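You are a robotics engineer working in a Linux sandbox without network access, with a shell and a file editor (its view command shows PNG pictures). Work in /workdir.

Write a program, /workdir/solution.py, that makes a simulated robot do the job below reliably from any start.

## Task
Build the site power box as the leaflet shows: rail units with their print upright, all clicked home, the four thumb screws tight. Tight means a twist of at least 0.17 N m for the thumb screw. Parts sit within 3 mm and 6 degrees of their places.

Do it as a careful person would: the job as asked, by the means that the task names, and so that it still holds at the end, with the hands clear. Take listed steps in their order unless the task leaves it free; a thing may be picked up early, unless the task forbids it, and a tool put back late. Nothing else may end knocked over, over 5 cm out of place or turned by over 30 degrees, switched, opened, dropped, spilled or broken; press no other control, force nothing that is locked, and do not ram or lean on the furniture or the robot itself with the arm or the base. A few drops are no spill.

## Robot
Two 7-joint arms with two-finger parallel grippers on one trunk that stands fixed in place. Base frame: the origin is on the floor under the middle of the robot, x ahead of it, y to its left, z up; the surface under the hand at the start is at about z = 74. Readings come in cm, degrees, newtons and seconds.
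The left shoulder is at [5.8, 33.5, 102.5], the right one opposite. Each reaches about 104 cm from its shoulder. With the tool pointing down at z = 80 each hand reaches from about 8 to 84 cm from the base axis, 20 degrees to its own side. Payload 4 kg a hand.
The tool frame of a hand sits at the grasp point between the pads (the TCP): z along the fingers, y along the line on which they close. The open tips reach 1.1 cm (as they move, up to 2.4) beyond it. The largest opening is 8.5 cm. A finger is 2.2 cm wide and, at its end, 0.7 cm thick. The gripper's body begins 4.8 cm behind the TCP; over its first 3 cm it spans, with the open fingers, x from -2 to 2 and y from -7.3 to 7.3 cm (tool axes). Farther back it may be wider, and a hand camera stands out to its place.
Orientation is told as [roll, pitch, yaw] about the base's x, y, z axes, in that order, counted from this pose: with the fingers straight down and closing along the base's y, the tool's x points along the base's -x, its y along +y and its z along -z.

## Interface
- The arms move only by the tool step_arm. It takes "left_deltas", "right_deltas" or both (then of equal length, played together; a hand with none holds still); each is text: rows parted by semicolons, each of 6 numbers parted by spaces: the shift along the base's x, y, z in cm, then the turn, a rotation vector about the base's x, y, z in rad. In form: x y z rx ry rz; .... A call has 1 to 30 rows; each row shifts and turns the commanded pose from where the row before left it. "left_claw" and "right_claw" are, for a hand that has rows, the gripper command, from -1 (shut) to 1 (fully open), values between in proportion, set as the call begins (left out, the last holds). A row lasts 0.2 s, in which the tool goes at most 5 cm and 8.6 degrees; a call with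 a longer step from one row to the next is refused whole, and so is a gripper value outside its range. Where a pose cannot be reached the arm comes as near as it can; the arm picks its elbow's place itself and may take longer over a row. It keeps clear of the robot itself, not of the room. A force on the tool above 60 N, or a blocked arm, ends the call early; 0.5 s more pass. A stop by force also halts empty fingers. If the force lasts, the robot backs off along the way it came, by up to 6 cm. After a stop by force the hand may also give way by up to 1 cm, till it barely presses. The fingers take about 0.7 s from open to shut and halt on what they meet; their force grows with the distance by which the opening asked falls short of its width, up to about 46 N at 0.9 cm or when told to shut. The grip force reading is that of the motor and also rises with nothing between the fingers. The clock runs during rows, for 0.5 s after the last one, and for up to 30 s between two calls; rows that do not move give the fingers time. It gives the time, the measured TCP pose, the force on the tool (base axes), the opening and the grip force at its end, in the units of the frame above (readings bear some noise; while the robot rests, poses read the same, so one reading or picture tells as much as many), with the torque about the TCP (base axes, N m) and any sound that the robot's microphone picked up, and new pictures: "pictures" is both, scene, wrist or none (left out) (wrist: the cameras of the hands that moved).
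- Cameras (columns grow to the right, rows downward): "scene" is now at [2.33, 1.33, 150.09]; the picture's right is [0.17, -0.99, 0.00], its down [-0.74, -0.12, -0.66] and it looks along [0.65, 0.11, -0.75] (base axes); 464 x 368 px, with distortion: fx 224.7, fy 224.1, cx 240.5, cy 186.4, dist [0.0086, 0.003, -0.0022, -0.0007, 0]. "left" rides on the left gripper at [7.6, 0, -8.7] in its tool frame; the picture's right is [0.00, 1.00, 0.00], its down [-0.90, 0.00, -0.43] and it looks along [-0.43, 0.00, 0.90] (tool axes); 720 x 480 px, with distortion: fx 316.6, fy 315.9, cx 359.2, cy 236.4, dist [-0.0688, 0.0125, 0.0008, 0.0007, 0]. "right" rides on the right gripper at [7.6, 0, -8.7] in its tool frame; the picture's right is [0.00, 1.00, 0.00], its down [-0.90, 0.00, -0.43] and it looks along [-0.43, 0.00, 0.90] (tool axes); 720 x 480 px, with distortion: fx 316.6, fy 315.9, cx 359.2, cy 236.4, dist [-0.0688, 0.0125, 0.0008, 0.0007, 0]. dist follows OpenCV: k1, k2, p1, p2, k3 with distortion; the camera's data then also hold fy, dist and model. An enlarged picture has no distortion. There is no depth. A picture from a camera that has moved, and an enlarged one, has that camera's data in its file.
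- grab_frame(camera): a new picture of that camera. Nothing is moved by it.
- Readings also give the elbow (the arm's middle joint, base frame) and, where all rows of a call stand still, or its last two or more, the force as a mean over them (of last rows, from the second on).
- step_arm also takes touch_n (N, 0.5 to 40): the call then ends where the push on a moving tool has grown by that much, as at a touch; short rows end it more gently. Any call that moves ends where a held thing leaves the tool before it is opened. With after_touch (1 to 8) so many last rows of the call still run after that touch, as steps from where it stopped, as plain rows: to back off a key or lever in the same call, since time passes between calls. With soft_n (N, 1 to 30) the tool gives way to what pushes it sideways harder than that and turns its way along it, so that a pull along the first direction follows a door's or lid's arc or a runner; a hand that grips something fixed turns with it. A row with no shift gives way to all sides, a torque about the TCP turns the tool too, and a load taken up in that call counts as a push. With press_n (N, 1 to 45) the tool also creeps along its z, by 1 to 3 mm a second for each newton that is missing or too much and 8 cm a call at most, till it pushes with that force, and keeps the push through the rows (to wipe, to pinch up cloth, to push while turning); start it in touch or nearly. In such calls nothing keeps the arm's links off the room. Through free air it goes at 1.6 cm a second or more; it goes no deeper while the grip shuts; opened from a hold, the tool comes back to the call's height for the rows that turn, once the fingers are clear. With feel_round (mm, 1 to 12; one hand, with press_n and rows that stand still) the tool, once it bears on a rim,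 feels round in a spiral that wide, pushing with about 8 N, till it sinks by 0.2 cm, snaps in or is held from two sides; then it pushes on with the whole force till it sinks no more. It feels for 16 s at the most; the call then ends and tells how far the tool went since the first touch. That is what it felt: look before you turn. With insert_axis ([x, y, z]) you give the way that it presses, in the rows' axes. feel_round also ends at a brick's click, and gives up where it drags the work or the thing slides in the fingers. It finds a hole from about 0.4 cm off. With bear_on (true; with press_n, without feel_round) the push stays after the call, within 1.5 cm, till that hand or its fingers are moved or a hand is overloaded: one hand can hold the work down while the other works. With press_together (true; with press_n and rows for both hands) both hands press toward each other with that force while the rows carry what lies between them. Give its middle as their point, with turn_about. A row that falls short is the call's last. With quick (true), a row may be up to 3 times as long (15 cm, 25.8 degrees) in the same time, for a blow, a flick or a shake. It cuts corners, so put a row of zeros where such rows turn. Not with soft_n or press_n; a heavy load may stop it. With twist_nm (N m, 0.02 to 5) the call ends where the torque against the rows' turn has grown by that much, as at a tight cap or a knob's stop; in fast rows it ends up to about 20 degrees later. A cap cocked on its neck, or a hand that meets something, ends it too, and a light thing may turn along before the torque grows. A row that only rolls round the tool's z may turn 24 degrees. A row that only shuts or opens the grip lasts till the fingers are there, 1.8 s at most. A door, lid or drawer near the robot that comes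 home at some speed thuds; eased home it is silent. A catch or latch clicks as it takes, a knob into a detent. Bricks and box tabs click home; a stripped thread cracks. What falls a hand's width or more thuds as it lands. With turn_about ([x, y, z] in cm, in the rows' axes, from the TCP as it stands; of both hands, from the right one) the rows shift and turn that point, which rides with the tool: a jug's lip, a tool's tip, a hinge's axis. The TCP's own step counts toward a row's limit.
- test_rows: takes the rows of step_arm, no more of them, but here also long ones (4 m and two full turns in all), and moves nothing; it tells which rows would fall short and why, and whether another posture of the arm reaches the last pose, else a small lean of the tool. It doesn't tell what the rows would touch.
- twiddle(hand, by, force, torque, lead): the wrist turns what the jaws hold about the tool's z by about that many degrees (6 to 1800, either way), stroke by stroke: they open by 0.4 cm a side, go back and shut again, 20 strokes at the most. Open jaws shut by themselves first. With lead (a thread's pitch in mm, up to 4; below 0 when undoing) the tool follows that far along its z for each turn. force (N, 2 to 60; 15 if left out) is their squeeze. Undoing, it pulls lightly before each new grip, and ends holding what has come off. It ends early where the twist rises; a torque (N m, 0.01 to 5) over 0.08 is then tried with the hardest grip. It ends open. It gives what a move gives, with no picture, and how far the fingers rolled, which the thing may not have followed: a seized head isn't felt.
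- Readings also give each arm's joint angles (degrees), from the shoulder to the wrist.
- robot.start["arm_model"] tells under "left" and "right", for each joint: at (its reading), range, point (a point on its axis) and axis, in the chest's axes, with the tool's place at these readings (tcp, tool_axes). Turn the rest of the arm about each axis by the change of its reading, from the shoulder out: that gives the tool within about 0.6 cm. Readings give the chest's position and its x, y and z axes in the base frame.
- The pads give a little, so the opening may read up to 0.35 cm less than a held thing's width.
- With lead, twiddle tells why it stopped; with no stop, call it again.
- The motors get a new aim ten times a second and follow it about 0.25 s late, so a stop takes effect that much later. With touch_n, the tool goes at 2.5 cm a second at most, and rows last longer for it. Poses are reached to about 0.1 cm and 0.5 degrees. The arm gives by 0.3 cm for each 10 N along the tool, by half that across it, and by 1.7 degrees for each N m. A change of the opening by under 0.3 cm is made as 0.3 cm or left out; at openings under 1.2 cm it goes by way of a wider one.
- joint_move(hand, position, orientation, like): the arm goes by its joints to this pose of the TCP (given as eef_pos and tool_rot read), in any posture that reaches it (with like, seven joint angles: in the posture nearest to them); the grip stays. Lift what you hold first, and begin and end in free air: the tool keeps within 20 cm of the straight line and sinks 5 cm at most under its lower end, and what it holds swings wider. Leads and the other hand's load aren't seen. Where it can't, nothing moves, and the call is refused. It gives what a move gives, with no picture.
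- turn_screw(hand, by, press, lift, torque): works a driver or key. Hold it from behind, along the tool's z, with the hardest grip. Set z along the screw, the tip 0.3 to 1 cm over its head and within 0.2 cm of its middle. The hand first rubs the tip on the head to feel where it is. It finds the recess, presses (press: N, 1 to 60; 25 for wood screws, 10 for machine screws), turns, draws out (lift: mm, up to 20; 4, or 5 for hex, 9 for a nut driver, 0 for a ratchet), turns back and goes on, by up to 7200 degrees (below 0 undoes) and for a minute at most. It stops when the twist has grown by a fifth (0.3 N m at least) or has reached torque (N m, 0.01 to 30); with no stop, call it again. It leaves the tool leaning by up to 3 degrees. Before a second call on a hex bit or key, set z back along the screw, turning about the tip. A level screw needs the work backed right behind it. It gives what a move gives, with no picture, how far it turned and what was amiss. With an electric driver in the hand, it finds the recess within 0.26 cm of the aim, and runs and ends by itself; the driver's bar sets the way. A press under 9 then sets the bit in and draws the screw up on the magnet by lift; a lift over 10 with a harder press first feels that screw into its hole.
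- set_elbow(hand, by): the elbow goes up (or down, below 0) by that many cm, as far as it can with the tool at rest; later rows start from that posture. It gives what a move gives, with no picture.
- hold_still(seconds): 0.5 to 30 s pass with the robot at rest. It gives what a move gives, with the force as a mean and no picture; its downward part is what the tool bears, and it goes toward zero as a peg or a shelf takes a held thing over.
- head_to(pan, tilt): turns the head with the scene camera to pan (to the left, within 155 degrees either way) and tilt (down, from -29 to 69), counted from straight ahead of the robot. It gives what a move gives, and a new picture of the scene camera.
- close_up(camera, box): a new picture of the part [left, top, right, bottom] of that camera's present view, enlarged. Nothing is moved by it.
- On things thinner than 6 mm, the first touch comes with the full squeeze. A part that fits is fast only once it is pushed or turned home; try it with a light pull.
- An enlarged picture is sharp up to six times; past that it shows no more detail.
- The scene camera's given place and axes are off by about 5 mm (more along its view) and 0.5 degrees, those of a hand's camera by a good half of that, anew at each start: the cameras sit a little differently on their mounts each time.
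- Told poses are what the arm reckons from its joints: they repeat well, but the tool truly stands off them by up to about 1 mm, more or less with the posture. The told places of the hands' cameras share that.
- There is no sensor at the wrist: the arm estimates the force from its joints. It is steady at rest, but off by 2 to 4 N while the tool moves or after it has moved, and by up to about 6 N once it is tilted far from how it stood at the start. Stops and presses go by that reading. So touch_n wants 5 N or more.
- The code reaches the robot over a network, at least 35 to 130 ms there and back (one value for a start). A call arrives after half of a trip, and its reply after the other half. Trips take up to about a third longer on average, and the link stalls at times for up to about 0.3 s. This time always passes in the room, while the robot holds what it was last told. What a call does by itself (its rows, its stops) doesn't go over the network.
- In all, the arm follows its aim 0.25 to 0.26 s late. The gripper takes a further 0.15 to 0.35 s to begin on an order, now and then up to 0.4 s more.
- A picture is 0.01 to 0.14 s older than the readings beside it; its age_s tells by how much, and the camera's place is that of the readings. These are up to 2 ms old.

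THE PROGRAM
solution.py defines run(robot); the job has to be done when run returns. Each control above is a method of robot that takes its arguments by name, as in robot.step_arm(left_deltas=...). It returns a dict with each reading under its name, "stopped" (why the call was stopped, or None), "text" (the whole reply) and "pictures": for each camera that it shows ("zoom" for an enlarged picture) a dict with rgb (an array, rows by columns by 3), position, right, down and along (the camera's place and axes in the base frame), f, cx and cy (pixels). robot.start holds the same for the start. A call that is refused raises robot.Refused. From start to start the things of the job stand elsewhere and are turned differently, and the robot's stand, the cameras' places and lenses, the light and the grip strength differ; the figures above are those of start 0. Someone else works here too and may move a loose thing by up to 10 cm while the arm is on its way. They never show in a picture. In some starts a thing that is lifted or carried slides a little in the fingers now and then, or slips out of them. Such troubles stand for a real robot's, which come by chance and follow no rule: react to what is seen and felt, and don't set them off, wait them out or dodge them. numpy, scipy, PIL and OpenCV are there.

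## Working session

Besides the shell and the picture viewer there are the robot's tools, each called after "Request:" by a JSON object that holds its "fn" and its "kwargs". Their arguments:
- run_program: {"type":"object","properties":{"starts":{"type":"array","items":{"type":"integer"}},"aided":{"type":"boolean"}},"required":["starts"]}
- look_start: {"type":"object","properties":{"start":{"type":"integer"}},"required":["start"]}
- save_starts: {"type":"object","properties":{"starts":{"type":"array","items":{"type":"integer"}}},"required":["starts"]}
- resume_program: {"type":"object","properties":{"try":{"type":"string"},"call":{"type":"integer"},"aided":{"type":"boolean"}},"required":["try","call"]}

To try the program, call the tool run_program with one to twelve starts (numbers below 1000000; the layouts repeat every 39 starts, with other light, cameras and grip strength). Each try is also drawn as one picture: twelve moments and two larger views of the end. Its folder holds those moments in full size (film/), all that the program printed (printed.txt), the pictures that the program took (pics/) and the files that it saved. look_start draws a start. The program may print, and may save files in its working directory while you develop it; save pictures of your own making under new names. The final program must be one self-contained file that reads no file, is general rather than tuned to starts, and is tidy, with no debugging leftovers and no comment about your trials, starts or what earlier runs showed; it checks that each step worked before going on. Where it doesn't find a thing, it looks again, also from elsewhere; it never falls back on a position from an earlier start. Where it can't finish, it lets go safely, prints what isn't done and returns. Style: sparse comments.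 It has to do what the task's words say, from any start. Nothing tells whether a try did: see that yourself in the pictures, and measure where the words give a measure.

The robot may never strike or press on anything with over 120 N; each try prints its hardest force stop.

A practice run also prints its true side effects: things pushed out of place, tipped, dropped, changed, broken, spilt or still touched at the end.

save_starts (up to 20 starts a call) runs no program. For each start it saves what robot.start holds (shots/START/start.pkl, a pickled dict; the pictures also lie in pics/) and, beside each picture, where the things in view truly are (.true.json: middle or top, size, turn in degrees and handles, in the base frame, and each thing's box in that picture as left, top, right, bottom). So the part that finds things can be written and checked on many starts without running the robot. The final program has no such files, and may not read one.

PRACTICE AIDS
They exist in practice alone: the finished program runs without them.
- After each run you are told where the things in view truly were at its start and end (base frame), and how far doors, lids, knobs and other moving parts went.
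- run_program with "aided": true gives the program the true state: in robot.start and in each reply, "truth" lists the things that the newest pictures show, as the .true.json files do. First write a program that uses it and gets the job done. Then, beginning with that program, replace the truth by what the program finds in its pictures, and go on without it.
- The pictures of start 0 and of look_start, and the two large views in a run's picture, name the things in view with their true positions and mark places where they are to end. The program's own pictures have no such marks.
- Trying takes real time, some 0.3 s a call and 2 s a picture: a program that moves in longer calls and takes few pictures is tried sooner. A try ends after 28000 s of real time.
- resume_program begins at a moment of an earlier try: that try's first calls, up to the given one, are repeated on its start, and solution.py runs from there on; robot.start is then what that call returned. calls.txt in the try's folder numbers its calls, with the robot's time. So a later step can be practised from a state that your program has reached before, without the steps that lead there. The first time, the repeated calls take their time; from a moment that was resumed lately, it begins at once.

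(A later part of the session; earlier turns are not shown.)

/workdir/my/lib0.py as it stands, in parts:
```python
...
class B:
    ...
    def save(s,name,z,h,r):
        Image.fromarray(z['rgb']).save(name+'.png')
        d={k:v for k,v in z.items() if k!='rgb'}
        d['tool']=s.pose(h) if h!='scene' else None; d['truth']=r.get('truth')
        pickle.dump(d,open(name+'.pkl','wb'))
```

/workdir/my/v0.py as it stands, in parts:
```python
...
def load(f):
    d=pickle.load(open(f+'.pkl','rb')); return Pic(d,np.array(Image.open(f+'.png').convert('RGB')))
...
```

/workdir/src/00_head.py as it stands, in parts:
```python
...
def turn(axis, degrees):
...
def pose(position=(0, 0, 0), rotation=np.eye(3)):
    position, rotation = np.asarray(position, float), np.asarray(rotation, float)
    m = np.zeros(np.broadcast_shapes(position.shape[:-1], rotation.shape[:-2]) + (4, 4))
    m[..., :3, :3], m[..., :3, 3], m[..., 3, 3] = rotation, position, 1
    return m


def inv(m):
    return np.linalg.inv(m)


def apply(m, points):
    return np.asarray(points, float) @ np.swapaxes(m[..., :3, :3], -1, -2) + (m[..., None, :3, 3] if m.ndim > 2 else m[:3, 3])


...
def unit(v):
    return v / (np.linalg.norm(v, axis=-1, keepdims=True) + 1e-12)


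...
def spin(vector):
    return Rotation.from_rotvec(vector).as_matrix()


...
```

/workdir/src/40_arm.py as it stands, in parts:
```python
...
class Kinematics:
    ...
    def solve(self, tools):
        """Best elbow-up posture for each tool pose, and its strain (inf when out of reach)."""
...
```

View /workdir/my/m.png

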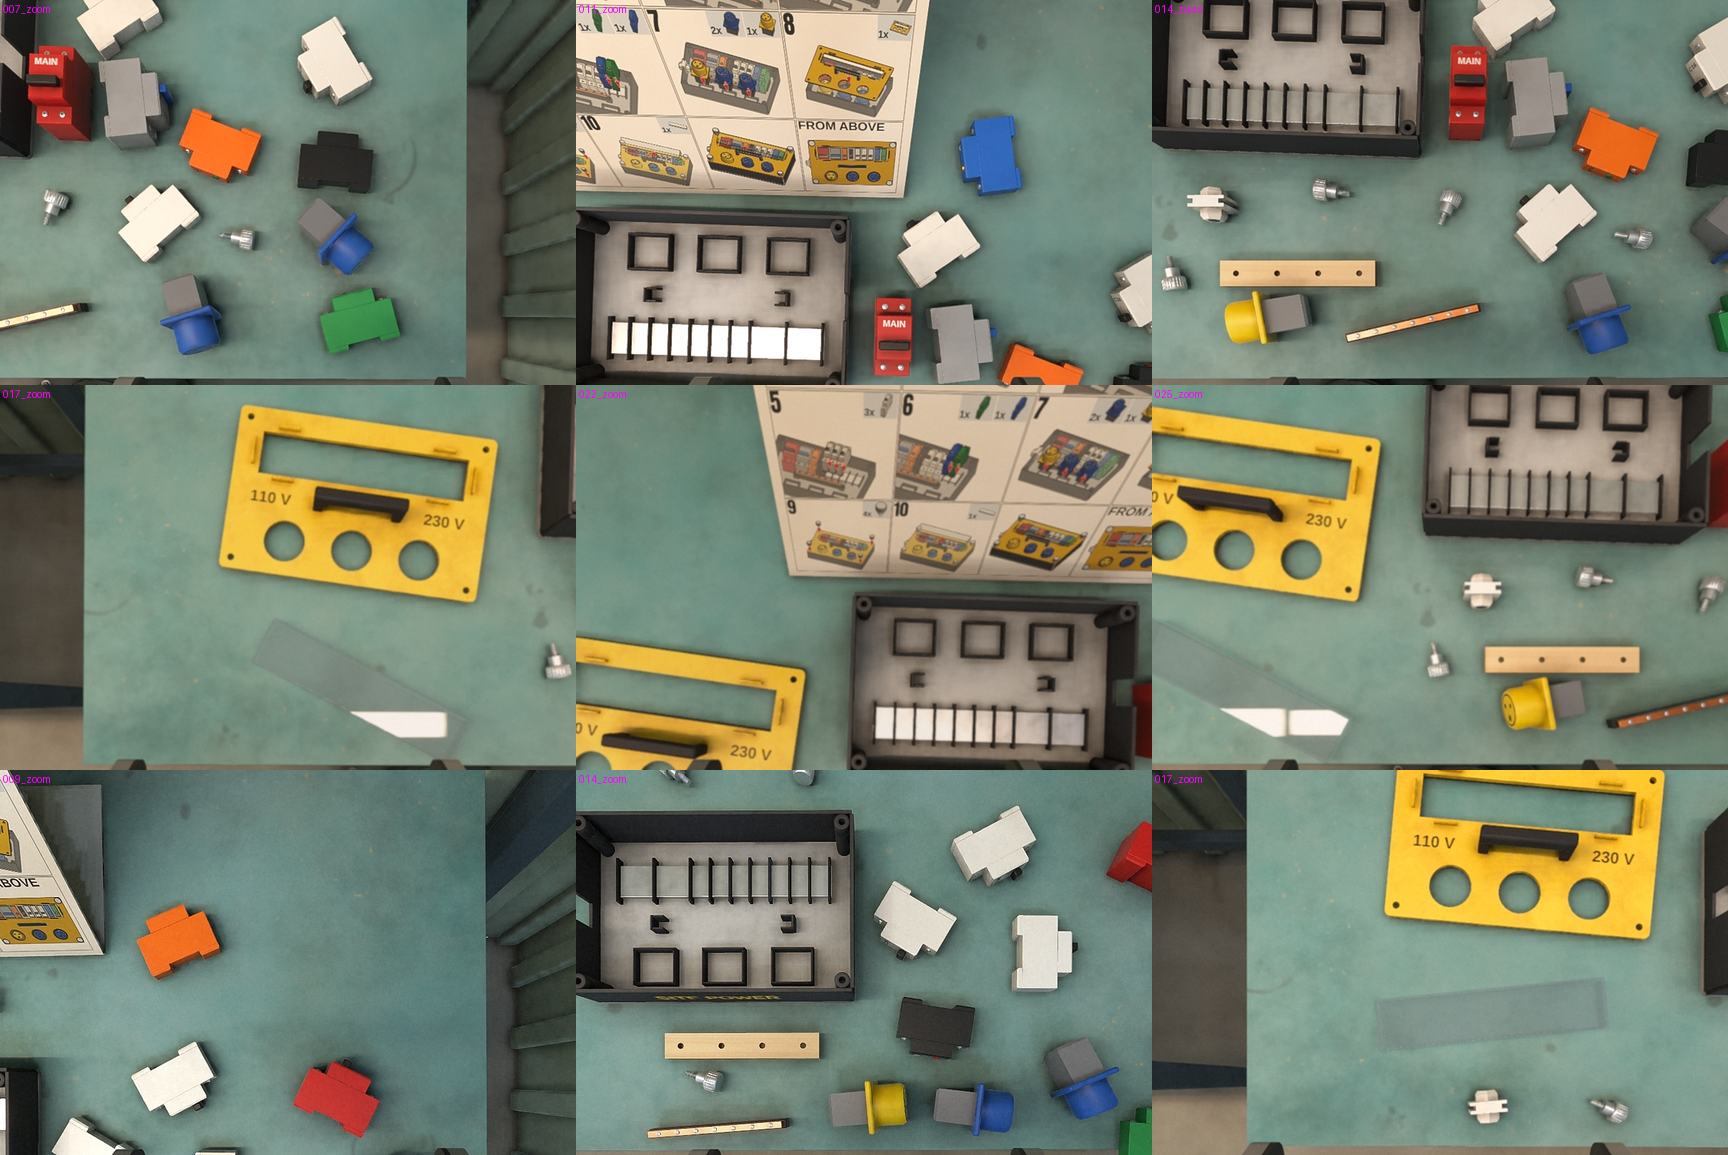

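```bash
cd /workdir && cat > src/10_shape.py <<'E'


# ---------------------------------------------------------------- shapes

def block(material, x, y, z, top=0.0, bottom=0.0):
    """A box with bevelled top or bottom edges; a single number means minus to plus."""
    (x0, x1), (y0, y1) = [(-v, v) if np.isscalar(v) else sorted(v) for v in (x, y)]
    levels = [(z[0], bottom), (z[0] + bottom, 0), (z[1] - top, 0), (z[1], top)]
    return material, np.array([(a, b, h) for h, k in levels for a in (x0 + k, x1 - k) for b in (y0 + k, y1 - k)])


def drum(material, profile, x=0.0, y=0.0, sides=24):
    """A turned solid from (height, radius) pairs."""
    a = np.arange(sides) * 2 * np.pi / sides + np.pi / 2
    return material, np.array([(x + r * c, y + r * s, h) for h, r in profile for c, s in zip(np.cos(a), np.sin(a))])


def disc(material, radius, height, x=0.0, y=0.0):
    return drum(material, [(height - 0.05, radius), (height + 0.01, radius)], x, y, sides=16)


def moved(solid, by):
    return solid[0], apply(by, solid[1])


class Shape:
    """A union of convex solids; those without a material are holes."""

    def __init__(self, solids):
        self.solids = solids
        planes, owners, edges, faces = [], [], [], []
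        for index, (_, points) in enumerate(solids):
            hull = ConvexHull(points)
            own, face = np.unique(hull.equations.round(5) + 0.0, axis=0, return_inverse=True)
            face = face.ravel()
            for i, k in zip(*np.nonzero(face[:, None] < face[hull.neighbors])):
                edges.append(points[np.delete(hull.simplices[i], k)])
                faces.append((len(planes) + face[i], len(planes) + face[hull.neighbors[i, k]]))
            planes += list(own)
            owners += [index] * len(own)
        self.planes, self.owner = np.array(planes, np.float32), np.array(owners)
        self.edges, self.faces = np.array(edges), np.array(faces)
        self.first = np.searchsorted(self.owner, np.arange(len(solids)))
        self.hollow = np.array([m is None for m, _ in solids])
        self.material = np.array([MATERIALS.index(m) if m else -1 for m, _ in solids])
        self.sharp = np.sum(self.planes[self.faces[:, 0], :3] * self.planes[self.faces[:, 1], :3], 1) < 0.8
        points = np.vstack([p for m, p in solids if m])
        self.corners = points[ConvexHull(points).vertices]
        self.centre = (points.min(0) + points.max(0)) / 2
        self.radius = np.linalg.norm(points - self.centre, axis=1).max()

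    def cast(self, eye, targets):
        """Along rays from the eye: depth (1 at the target), material and surface normal."""
        height = -(self.planes[:, :3] @ eye.astype(np.float32) + self.planes[:, 3])
        slope = self.planes[:, :3] @ (targets - eye).T.astype(np.float32)
        slope[np.abs(slope) < 1e-9] = 1e-9
        t = height[:, None] / slope
        enter = np.maximum.reduceat(np.where(slope < 0, t, -1e9), self.first)
        leave = np.minimum.reduceat(np.where(slope > 0, t, 1e9), self.first)
        for h in np.flatnonzero(self.hollow):
            inside = (enter >= enter[h]) & (enter < leave[h]) & ~self.hollow[:, None]
            enter = np.where(inside, leave[h], enter)
        enter = np.where((enter < leave) & (enter > 0) & ~self.hollow[:, None], enter, np.inf)
        solid, depth = enter.argmin(0), enter.min(0)
        plane = (t == depth).argmax(0)
        normal = self.planes[plane, :3] * np.where(self.hollow[self.owner[plane]], -1, 1)[:, None]
        return depth, np.where(np.isfinite(depth), self.material[solid], -1), normal

    def outline(self, eye, spacing):
        """Points on the edges that may show from the eye, with their directions."""
        facing = (self.planes[:, :3] @ eye + self.planes[:, 3] > 0)[self.faces]
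        hollow = self.hollow[self.owner[self.faces[:, 0]]]
        chosen = np.flatnonzero(np.where(hollow, self.sharp, (facing[:, 0] != facing[:, 1]) | (facing[:, 0] & self.sharp)))
        start, along = self.edges[chosen, 0], self.edges[chosen, 1] - self.edges[chosen, 0]
        counts = (np.linalg.norm(along, axis=1) / spacing + chosen * 0.618 % 1).astype(int)
        edge = np.repeat(np.arange(len(chosen)), counts)
        share = (np.arange(len(edge)) - np.repeat(counts.cumsum() - counts, counts) + 0.5) / counts[edge]
        return start[edge] + share[:, None] * along[edge], unit(along[edge]), chosen[edge], share
E
cat > src/05_col.py <<'E'


# Colour in full light, and the range of brightness that a surface may show, against a table of COLOURS["table"].
COLOURS = {
    "table": ((100, 140, 128), 0.45, 1.25),
    "white": ((222, 214, 198), 0.75, 1.2),
    "grey": ((140, 137, 135), 0.8, 1.2),
    "black": ((42, 40, 40), 0.1, 1.5),
    "red": ((185, 35, 32), 0.75, 1.25),
    "orange": ((235, 110, 40), 0.8, 1.15),
    "green": ((45, 140, 65), 0.75, 1.25),
    "blue": ((45, 100, 195), 0.7, 1.25),
    "yellow": ((230, 185, 35), 0.75, 1.15),
    "slate": ((108, 104, 106), 0.75, 1.25),
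    "floor": ((160, 150, 142), 0.6, 1.25),
    "steel": ((170, 172, 170), 0.5, 1.5),
    "copper": ((190, 110, 55), 0.5, 1.4),
    "wood": ((225, 185, 135), 0.8, 1.15),
    "paper": ((220, 202, 178), 0.6, 1.2),
    "glass": ((104, 128, 128), 0.8, 1.2),
}
MATERIALS = list(COLOURS)
TINTS = np.array([c for c, _, _ in COLOURS.values()], np.float32)
E
cat > my/meas.py <<'E'
import sys; sys.path.insert(0,'/workdir/my')
exec(open('/workdir/src/00_head.py').read()+open('/workdir/src/05_col.py').read()+open('/workdir/src/10_shape.py').read())
from v0 import load,loadj,Image
def shade(n): return 0.45+0.55*np.clip(n[:,2],0,1)
def proj(p,C,P):
    q=apply(inv(C),P); return q[:,:2]/q[:,2:]*p.K[0,0]+p.K[:2,2]
def samples(sh,T,p,C,sp=6,off=1.2):
    eye=apply(inv(T),C[:3,3]); px=np.linalg.norm(eye-sh.centre)/p.K[0,0]
    P,D,e,s=sh.outline(eye,sp*px)
    uv=proj(p,C,apply(T,P)); ok=(uv>8).all(1)&(uv<[712,474]).all(1)&(apply(inv(C)@T,P)[:,2]>3)
    P,D,e,s,uv=P[ok],D[ok],e[ok],s[ok],uv[ok]
    side=unit(np.cross(D,P-eye)); pl=np.linalg.norm(P-eye,axis=1)[:,None]/p.K[0,0]
    d0,m0,n0=sh.cast(eye,P-side*pl*off); d1,m1,n1=sh.cast(eye,P+side*pl*off)
    c0=np.where(m0[:,None]>=0,TINTS[m0]*shade(n0@T[:3,:3].T)[:,None],TINTS[0]*.85); c1=np.where(m1[:,None]>=0,TINTS[m1]*shade(n1@T[:3,:3].T)[:,None],TINTS[0]*.85)
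    dn=np.minimum(d0,d1); ok=(abs(dn-1)*np.linalg.norm(P-eye,axis=1)<0.25)&(np.linalg.norm(c1-c0,axis=1)>12)
    t=unit(proj(p,C,apply(T,P+D*.01))-uv); n=t[:,::-1]*[1,-1]
    n*=np.sign(np.sum(n*(proj(p,C,apply(T,P+side*.01))-uv),1))[:,None]
    return P[ok],e[ok],s[ok],uv[ok],n[ok],(c1-c0)[ok]
def match(p,uv,n,dc,L):
    s=np.arange(-L-2,L+2.01,.5); t=n[:,::-1]*[1,-1]; im=p.rgb.astype(np.float32); pr=0
    for k in(-2,0,2):
        m=(uv[:,None]+s[None,:,None]*n[:,None]+k*t[:,None]).astype(np.float32); pr=pr+cv2.remap(im,m[...,0],m[...,1],cv2.INTER_LINEAR,borderMode=cv2.BORDER_REPLICATE)/3
    g=gaussian_filter1d(pr,2,axis=1,order=1)*2; a=np.einsum('nsc,nc->ns',g,unit(dc))
    pk=(a[:,1:-1]>a[:,:-2])&(a[:,1:-1]>=a[:,2:])&(a[:,1:-1]>1.5)
    w=np.where(pk,a[:,1:-1],0); k=np.argsort(-w,1)[:,:3]; i=np.arange(len(w))[:,None]
    den=a[i,k]-2*a[i,k+1]+a[i,k+2]; pos=s[k+1]+.25*(a[i,k]-a[i,k+2])/np.where(den<0,den,-1e9)
    w=w[i,k]; return pos,w/(w+6)
def twist(v): return pose(v[:3],spin(v[3:]))
def bundle(objs,pics,par,free,D0=np.zeros(6),fixD=False,sched=((25,10),(14,5),(8,2.5),(5,1.5),(4,1),(4,.7)),picsig=(0.04,0.0006),fs=False):
    """objs: list of (builder, poseparams[x,y,yaw,dz], rest, picture names)"""
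    names=list(pics); x=np.r_[D0,0,np.zeros(6*len(names)),np.concatenate([o[1] for o in objs]),[par[k] for k in free]]
    i0=7+6*len(names); i1=i0+4*len(objs); x0=x.copy(); f0={n:pics[n].K[0,0] for n in names}
    sig=np.r_[[1e-5]*6 if fixD else [.3,.3,.3,.006,.006,.006],.005 if fs else 1e-7,np.tile([picsig[0]]*3+[picsig[1]]*3,len(names)),np.tile([2,2,5,.05],len(objs)),[.3]*len(free)]
    def state(x):
        pp=dict(par); pp.update(zip(free,x[i1:]))
        Cs={n:pose(pics[n].c,pics[n].R)@twist(x[7+6*i:13+6*i])@twist(x[:6]) for i,n in enumerate(names)}
        for n in names: pics[n].K[0,0]=f0[n]*(1+x[6])
        Ts=[pose([x[i0+4*i],x[i0+4*i+1],74+x[i0+4*i+3]],turn('z',x[i0+4*i+2]))@(o[2](pp) if callable(o[2]) else o[2]) for i,o in enumerate(objs)]
        return pp,Cs,Ts
    for L,sg in sched:
        pp,Cs,Ts=state(x); S=[]; shs=[]
        for j,o in enumerate(objs):
            so=o[0](pp); sh=Shape(so); V=np.vstack([q for _,q in so]); shs.append(sh)
            own=sh.owner[sh.faces[:,0]]; st=np.r_[0,np.cumsum([len(q) for _,q in so])]
            idx=np.array([[st[w]+np.abs(so[w][1]-v).sum(1).argmin() for v in ed] for ed,w in zip(sh.edges,own)])
            for n in o[3]:
                P,e,s,uv,nn,dc=samples(sh,Ts[j],pics[n],Cs[n])
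                if len(P): S.append((j,n,idx[e],s,uv,nn)+match(pics[n],uv,nn,dc,L))
        def pred(x):
            pp,Cs,Ts=state(x); Vs=[np.vstack([q for _,q in o[0](pp)]) for o in objs]
            return np.concatenate([np.sum((proj(pics[n],Cs[n],apply(Ts[j],Vs[j][ix[:,0]]*(1-s[:,None])+Vs[j][ix[:,1]]*s[:,None]))-uv)*nn,1) for j,n,ix,s,uv,nn,_,_ in S])
        r0=pred(x); J=np.array([(pred(x+np.eye(len(x))[k]*1e-5)-r0)/1e-5 for k in range(len(x))]).T
        pos=np.vstack([q[6] for q in S]); w=np.vstack([q[7] for q in S]); d=np.zeros(len(x))
        for it in range(8):
            r=pos-(J@d)[:,None]; rho=w*np.exp(-r**2/2/sg**2); rho/=rho.sum(1,keepdims=True)+.1
            W=rho.sum(1)/sg**2/10; y=(rho*pos).sum(1)/(rho.sum(1)+1e-9)
            H=J.T@(J*W[:,None])+np.diag(1/sig**2); d=np.linalg.solve(H,J.T@(W*y)-(x-x0)/sig**2)
        x=x+d; r=pos-(J@d)[:,None]
    print('inl %.2f rms %.2f'%(rho.sum(1).mean(),np.sqrt((rho*r**2).sum()/rho.sum())))
    sd=np.sqrt(np.diag(np.linalg.inv(H))); pp,Cs,Ts=state(x)
    print('D',x[:3].round(3),np.degrees(x[3:6]).round(3),'f',x[6].round(5),'picrms',x[7:i0].reshape(-1,6).std(0).round(4)); print('poses',x[i0:i1].reshape(-1,4).round(2).tolist())
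    print(' '.join('%s=%.3f%s'%(k,v,'?' if e>.03 else '') for k,v,e in zip(free,x[i1:],sd[i1:])))
    def draw(n):
        im=pics[n].rgb.copy()
        for j,o in enumerate(objs):
            if n in o[3]:
                for u in samples(Shape(o[0](pp)),Ts[j],pics[n],Cs[n])[3]: cv2.circle(im,tuple((u*16).round().astype(int)),14,(255,0,255),-1,cv2.LINE_AA,4)
        return im
    return pp,x[:6],Cs,Ts,draw
def show(ims,cols=2,f='/workdir/my/m.png'):
    ims=[cv2.resize(i,(720,482)) for i in ims]; ims+= [ims[0]*0]*(-len(ims)%cols)
    Image.fromarray(np.vstack([np.hstack(ims[i:i+cols]) for i in range(0,len(ims),cols)])).save(f)
E
cat > my/m1.py <<'E'
from meas import *
def case(p):
    g=type('P',(),p); s=[block('floor',14.4,9.1,(0,g.fl))]
    H=g.H; a,b=g.a,g.b; t=g.t
    s+=[block('black',a,(b-t,b),(0,H)),block('black',a,(-b,-b+t),(0,H)),block('black',(a-t,a),b,(0,H)),block('black',(-a,-a+t),(g.s1,b),(0,H)),block('black',(-a,-a+t),(-b,g.s0),(0,H)),block('black',(-a,-a+t),(g.s0,g.s1),(0,g.sz))]
    for x in(-1,1):
        for y in(-1,1): s+=[drum('black',[(0,g.br),(H,g.br)],x*g.bx,y*g.by)]
    s+=[block('steel',(g.r0,g.r0+2*g.p2+7*g.p1),(g.ry-g.rw,g.ry+g.rw),(0,g.rz))]
    for x in g.r0+np.r_[0,g.p2,2*g.p2+g.p1*np.arange(8)]: s+=[block('black',(x-g.rt,x+g.rt),(g.ry-g.rl,g.ry+g.rl),(0,g.rh),top=.08)]
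    for x in(-g.px,0,g.px):
        for k in(-1,1): s+=[block('black',(x+k*g.pa,x+k*(g.pa+g.pt)),(g.py-g.pb-g.pt,g.py+g.pb+g.pt),(0,g.ph),top=.08),block('black',(x-g.pa-g.pt,x+g.pa+g.pt),(g.py+k*g.pb,g.py+k*(g.pb+g.pt)),(0,g.ph),top=.08)]
    for k in(-1,1):
        s+=[block('black',(g.cx+k*g.c1,g.cx+k*(g.c1+g.ct)),(g.cy-g.cw-g.ct,g.cy+g.cw+g.ct),(0,g.ch),top=.08)]
        for j in(-1,1): s+=[block('black',(g.cx+k*g.c0,g.cx+k*(g.c1+.1)),(g.cy+j*g.cw,g.cy+j*(g.cw+g.ct)),(0,g.ch),top=.08)]
    return s
cp=dict(fl=.4,H=5.4,a=14.5,b=9.2,t=.35,s0=-1.3,s1=1.4,sz=2.0,br=.75,bx=13.4,by=8.1,r0=-11.25,p2=3.9,p1=2.1,ry=4.1,rw=1.75,rz=.9,rt=.12,rl=2.3,rh=1.4,px=7.2,pa=2.05,pb=1.8,pt=.25,py=-5.0,ph=1.4,cx=0,c1=7.5,c0=6.2,ct=.25,cy=-.5,cw=.55,ch=1.6)
def cover(p):
    g=type('P',(),p); r=g.kr
    pl=np.vstack([drum('yellow',[(g.k0,r),(g.k1,r)],x*(g.ka-r),y*(g.kb-r),16)[1] for x in(-1,1) for y in(-1,1)])
    s=[('yellow',pl),block(None,g.wa,(g.wy-g.wb,g.wy+g.wb),(g.k0-.01,g.k1+.01))]
    s+=[drum(None,[(g.k0-.01,g.orr),(g.k1+.01,g.orr)],x,g.oy) for x in(-g.ox,0,g.ox)]
    s+=[disc('black',g.hr,g.k1,x*g.hx,y*g.hy) for x in(-1,1) for y in(-1,1)]
    s+=[block('black',g.ga,(g.gy-g.gb,g.gy+g.gb),(g.g0,g.g1),top=.1,bottom=.1)]+[block('black',(k*g.gi,k*g.ga),(g.gy-g.gb,g.gy+g.gb),(g.k1,g.g0+.3)) for k in(-1,1)]
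    for k in(-1,1):
        s+=[block('yellow',(k*g.e0,k*(g.e0+g.et)),(g.wy-g.el,g.wy+g.el),(g.k1,g.eh),top=.08)]
        for j in(-1,1): s+=[block('yellow',(k*g.f0,k*g.f1),(g.wy+j*g.fy,g.wy+j*(g.fy+g.et)),(g.k1,g.eh),top=.08)]
    return s
kp=dict(kr=.7,k0=.6,k1=.9,ka=14.5,kb=9.2,wa=11.45,wy=4.1,wb=2.35,orr=2.3,ox=7.5,oy=-5.4,hr=.35,hx=13.3,hy=8.0,ga=5,gy=-1.1,gb=.65,g0=3.1,g1=4.3,gi=4,e0=12.1,et=.3,el=1.5,eh=1.4,f0=7.4,f1=9.8,fy=2.75)
def strip(p):
    g=type('P',(),p); return [block('wood',g.sa,g.sb,(0,g.sh))]+[disc('black',g.sr,g.sh,x*g.sp) for x in(-1.5,-.5,.5,1.5)]
sp=dict(sa=8.5,sb=1.4,sh=1.4,sr=.33,sp=4.5)
if __name__=='__main__':
    d='/workdir/runs/007_start29/'
    cn='c_all c_all2 c_all3 c_t0 c_t1 c_t2 c_t3 c_slot c_slot2 c_rib c_rib2 c_pock c_clip c_boss'.split(); kn='cov_all cov_side2 win_all win_side c_slot c_all2 c_all3'.split(); sn='strip strip2 c_all2 c_all3'.split()
    pics={n:load(d+n) for n in cn+kn+sn}; par={**cp,**kp,**sp}
    O=[(case,[50,5,-90,0],np.eye(4),cn),(cover,[53.9,38.9,89,0],np.eye(4),kn),(strip,[36,5,-90,0],np.eye(4),sn)]
    pp,D,Cs,Ts,draw=bundle(O,pics,par,list(par),sched=((35,16),(25,10),(20,7),(14,5),(8,2.5),(5,1.5),(4,1),(4,.7)),fs=True)
    import pickle; pickle.dump((pp,D,Cs,Ts),open('/workdir/my/m1.pkl','wb'))
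    show([draw(n) for n in ['c_all','c_rib2','c_clip','cov_all','cov_side2','c_all3']])
E
cd my && time python3 m1.py
```

```text
inl 0.67 rms 0.54
D [-0.151 -0.203 -0.568] [-0.076  0.021  0.004] f 0.00287 picrms [0.0437 0.0379 0.0401 0.0003 0.0002 0.0002]
poses [[50.1, 5.0, -89.99, 0.03], [54.0, 38.95, 88.56, -0.02], [35.97, 4.66, -89.99, -0.05]]
fl=0.826? H=5.260? a=14.207 b=8.894 t=0.000 s0=-1.404 s1=1.390 sz=2.132? br=0.797 bx=13.363 by=8.068 r0=-11.769 p2=4.030 p1=2.220 ry=4.211 rw=1.741 rz=0.979? rt=0.077 rl=2.421 rh=1.543? px=7.630 pa=2.199 pb=1.903 pt=0.155 py=-5.432 ph=1.510? cx=0.029 c1=7.729 c0=6.397 ct=0.163 cy=-0.714 cw=0.638 ch=1.858? kr=0.672? k0=0.087? k1=0.855? ka=14.547 kb=9.234 wa=11.664 wy=4.206 wb=2.374 orr=2.319 ox=7.615 oy=-5.406 hr=0.373 hx=13.326 hy=8.017 ga=4.747? gy=-1.104 gb=0.674 g0=2.958? g1=4.222? gi=4.097? e0=12.276 et=0.299 el=1.499 eh=1.346? f0=7.509? f1=10.007 fy=2.770 sa=8.277? sb=1.394 sh=1.723? sr=0.484 sp=4.808
real	0m13.376s
user	0m19.061s
sys	0m0.423s
```

View /workdir/my/m.png

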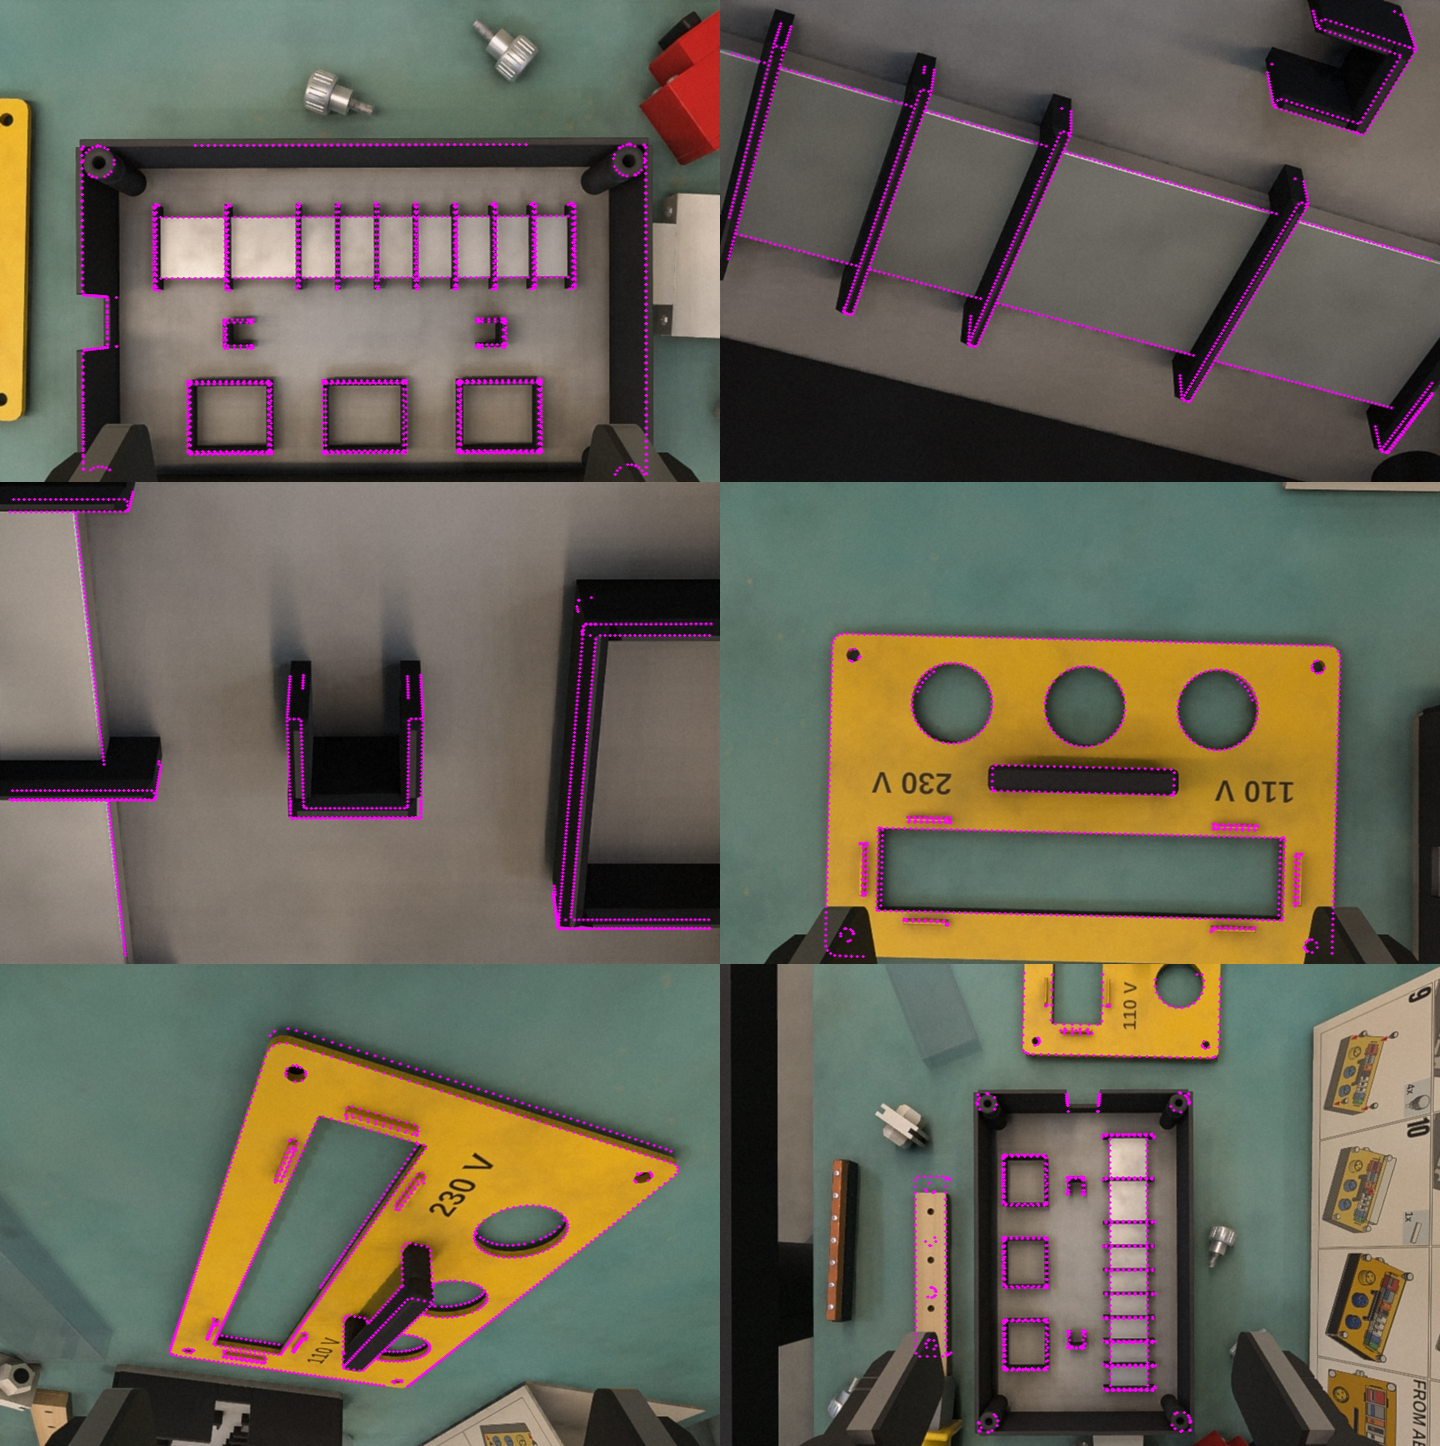

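```bash
cd /workdir && ls -la . src my runs
```

```text
.:
total 44
drwxr-xr-x  8 agent agent  4096 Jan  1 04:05 .
drwxr-xr-x 22 root  root   4096 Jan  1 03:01 ..
drwxr-xr-x  2 agent agent  4096 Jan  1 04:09 my
drwxr-xr-x  2 agent agent  4096 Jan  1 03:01 pics
drwxr-xr-x 15 agent agent  4096 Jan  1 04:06 runs
drwxr-xr-x 41 agent agent  4096 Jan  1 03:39 shots
-rw-r--r--  1 agent agent 11508 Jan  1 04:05 solution.py
drwxr-xr-x  2 agent agent  4096 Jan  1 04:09 src
drwxr-xr-x  3 agent agent  4096 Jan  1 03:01 start0

my:
total 19436
drwxr-xr-x 2 agent agent    4096 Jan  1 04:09 .
drwxr-xr-x 8 agent agent    4096 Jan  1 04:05 ..
-rw-r--r-- 1 agent agent    2043 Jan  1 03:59 kin0.py
-rw-r--r-- 1 agent agent 1621004 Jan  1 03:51 leaf0.png
-rw-r--r-- 1 agent agent 1651412 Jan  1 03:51 leaf1.png
-rw-r--r-- 1 agent agent 1610310 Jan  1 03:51 leaf2.png
-rw-r--r-- 1 agent agent    2366 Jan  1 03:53 lib0.py
-rw-r--r-- 1 agent agent 2774110 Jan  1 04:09 m.png
-rw-r--r-- 1 agent agent    5843 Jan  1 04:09 m1.pkl
-rw-r--r-- 1 agent agent    3340 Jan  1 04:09 m1.py
-rw-r--r-- 1 agent agent 2539508 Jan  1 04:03 m2.png
-rw-r--r-- 1 agent agent    5269 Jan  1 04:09 meas.py
-rw-r--r-- 1 agent agent     565 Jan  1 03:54 mont.py
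-rw-r--r-- 1 agent agent 3015240 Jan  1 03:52 scenes0.png
-rw-r--r-- 1 agent agent 2909047 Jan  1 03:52 scenes1.png
-rw-r--r-- 1 agent agent 2981506 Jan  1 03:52 scenes2.png
-rw-r--r-- 1 agent agent  704565 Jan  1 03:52 scenes3.png
-rw-r--r-- 1 agent agent     558 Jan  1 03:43 summ.py
-rw-r--r-- 1 agent agent    1278 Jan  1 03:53 t1.py
-rw-r--r-- 1 agent agent    2526 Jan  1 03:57 t2.py
-rw-r--r-- 1 agent agent    2340 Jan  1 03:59 t3.py
-rw-r--r-- 1 agent agent    2619 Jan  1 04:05 t4.py
-rw-r--r-- 1 agent agent    1650 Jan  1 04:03 v0.py

runs:
total 60
drwxr-xr-x 15 agent agent 4096 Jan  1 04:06 .
drwxr-xr-x  8 agent agent 4096 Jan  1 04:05 ..
drwxr-xr-x  4 agent agent 4096 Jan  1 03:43 003_start0
drwxr-xr-x  4 agent agent 4096 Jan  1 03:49 004_start0
drwxr-xr-x  4 agent agent 4096 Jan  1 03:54 005_start0
drwxr-xr-x  4 agent agent 4096 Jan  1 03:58 006_start29
drwxr-xr-x  4 agent agent 4096 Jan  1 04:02 007_start29
drwxr-xr-x  4 agent agent 4096 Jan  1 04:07 008_start0
drwxr-xr-x  4 agent agent 4096 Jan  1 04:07 008_start10
drwxr-xr-x  4 agent agent 4096 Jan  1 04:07 008_start16
drwxr-xr-x  4 agent agent 4096 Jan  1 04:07 008_start21
drwxr-xr-x  4 agent agent 4096 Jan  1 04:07 008_start27
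drwxr-xr-x  4 agent agent 4096 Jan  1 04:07 008_start3
drwxr-xr-x  4 agent agent 4096 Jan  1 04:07 008_start38
drwxr-xr-x  4 agent agent 4096 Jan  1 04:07 008_start7

src:
total 36
drwxr-xr-x 2 agent agent 4096 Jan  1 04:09 .
drwxr-xr-x 8 agent agent 4096 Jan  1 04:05 ..
-rw-r--r-- 1 agent agent 1806 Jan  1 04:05 00_head.py
-rw-r--r-- 1 agent agent  896 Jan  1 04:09 05_col.py
-rw-r--r-- 1 agent agent 4359 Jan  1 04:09 10_shape.py
-rw-r--r-- 1 agent agent  160 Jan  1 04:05 20_pic.py
-rw-r--r-- 1 agent agent 6923 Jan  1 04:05 40_arm.py
```

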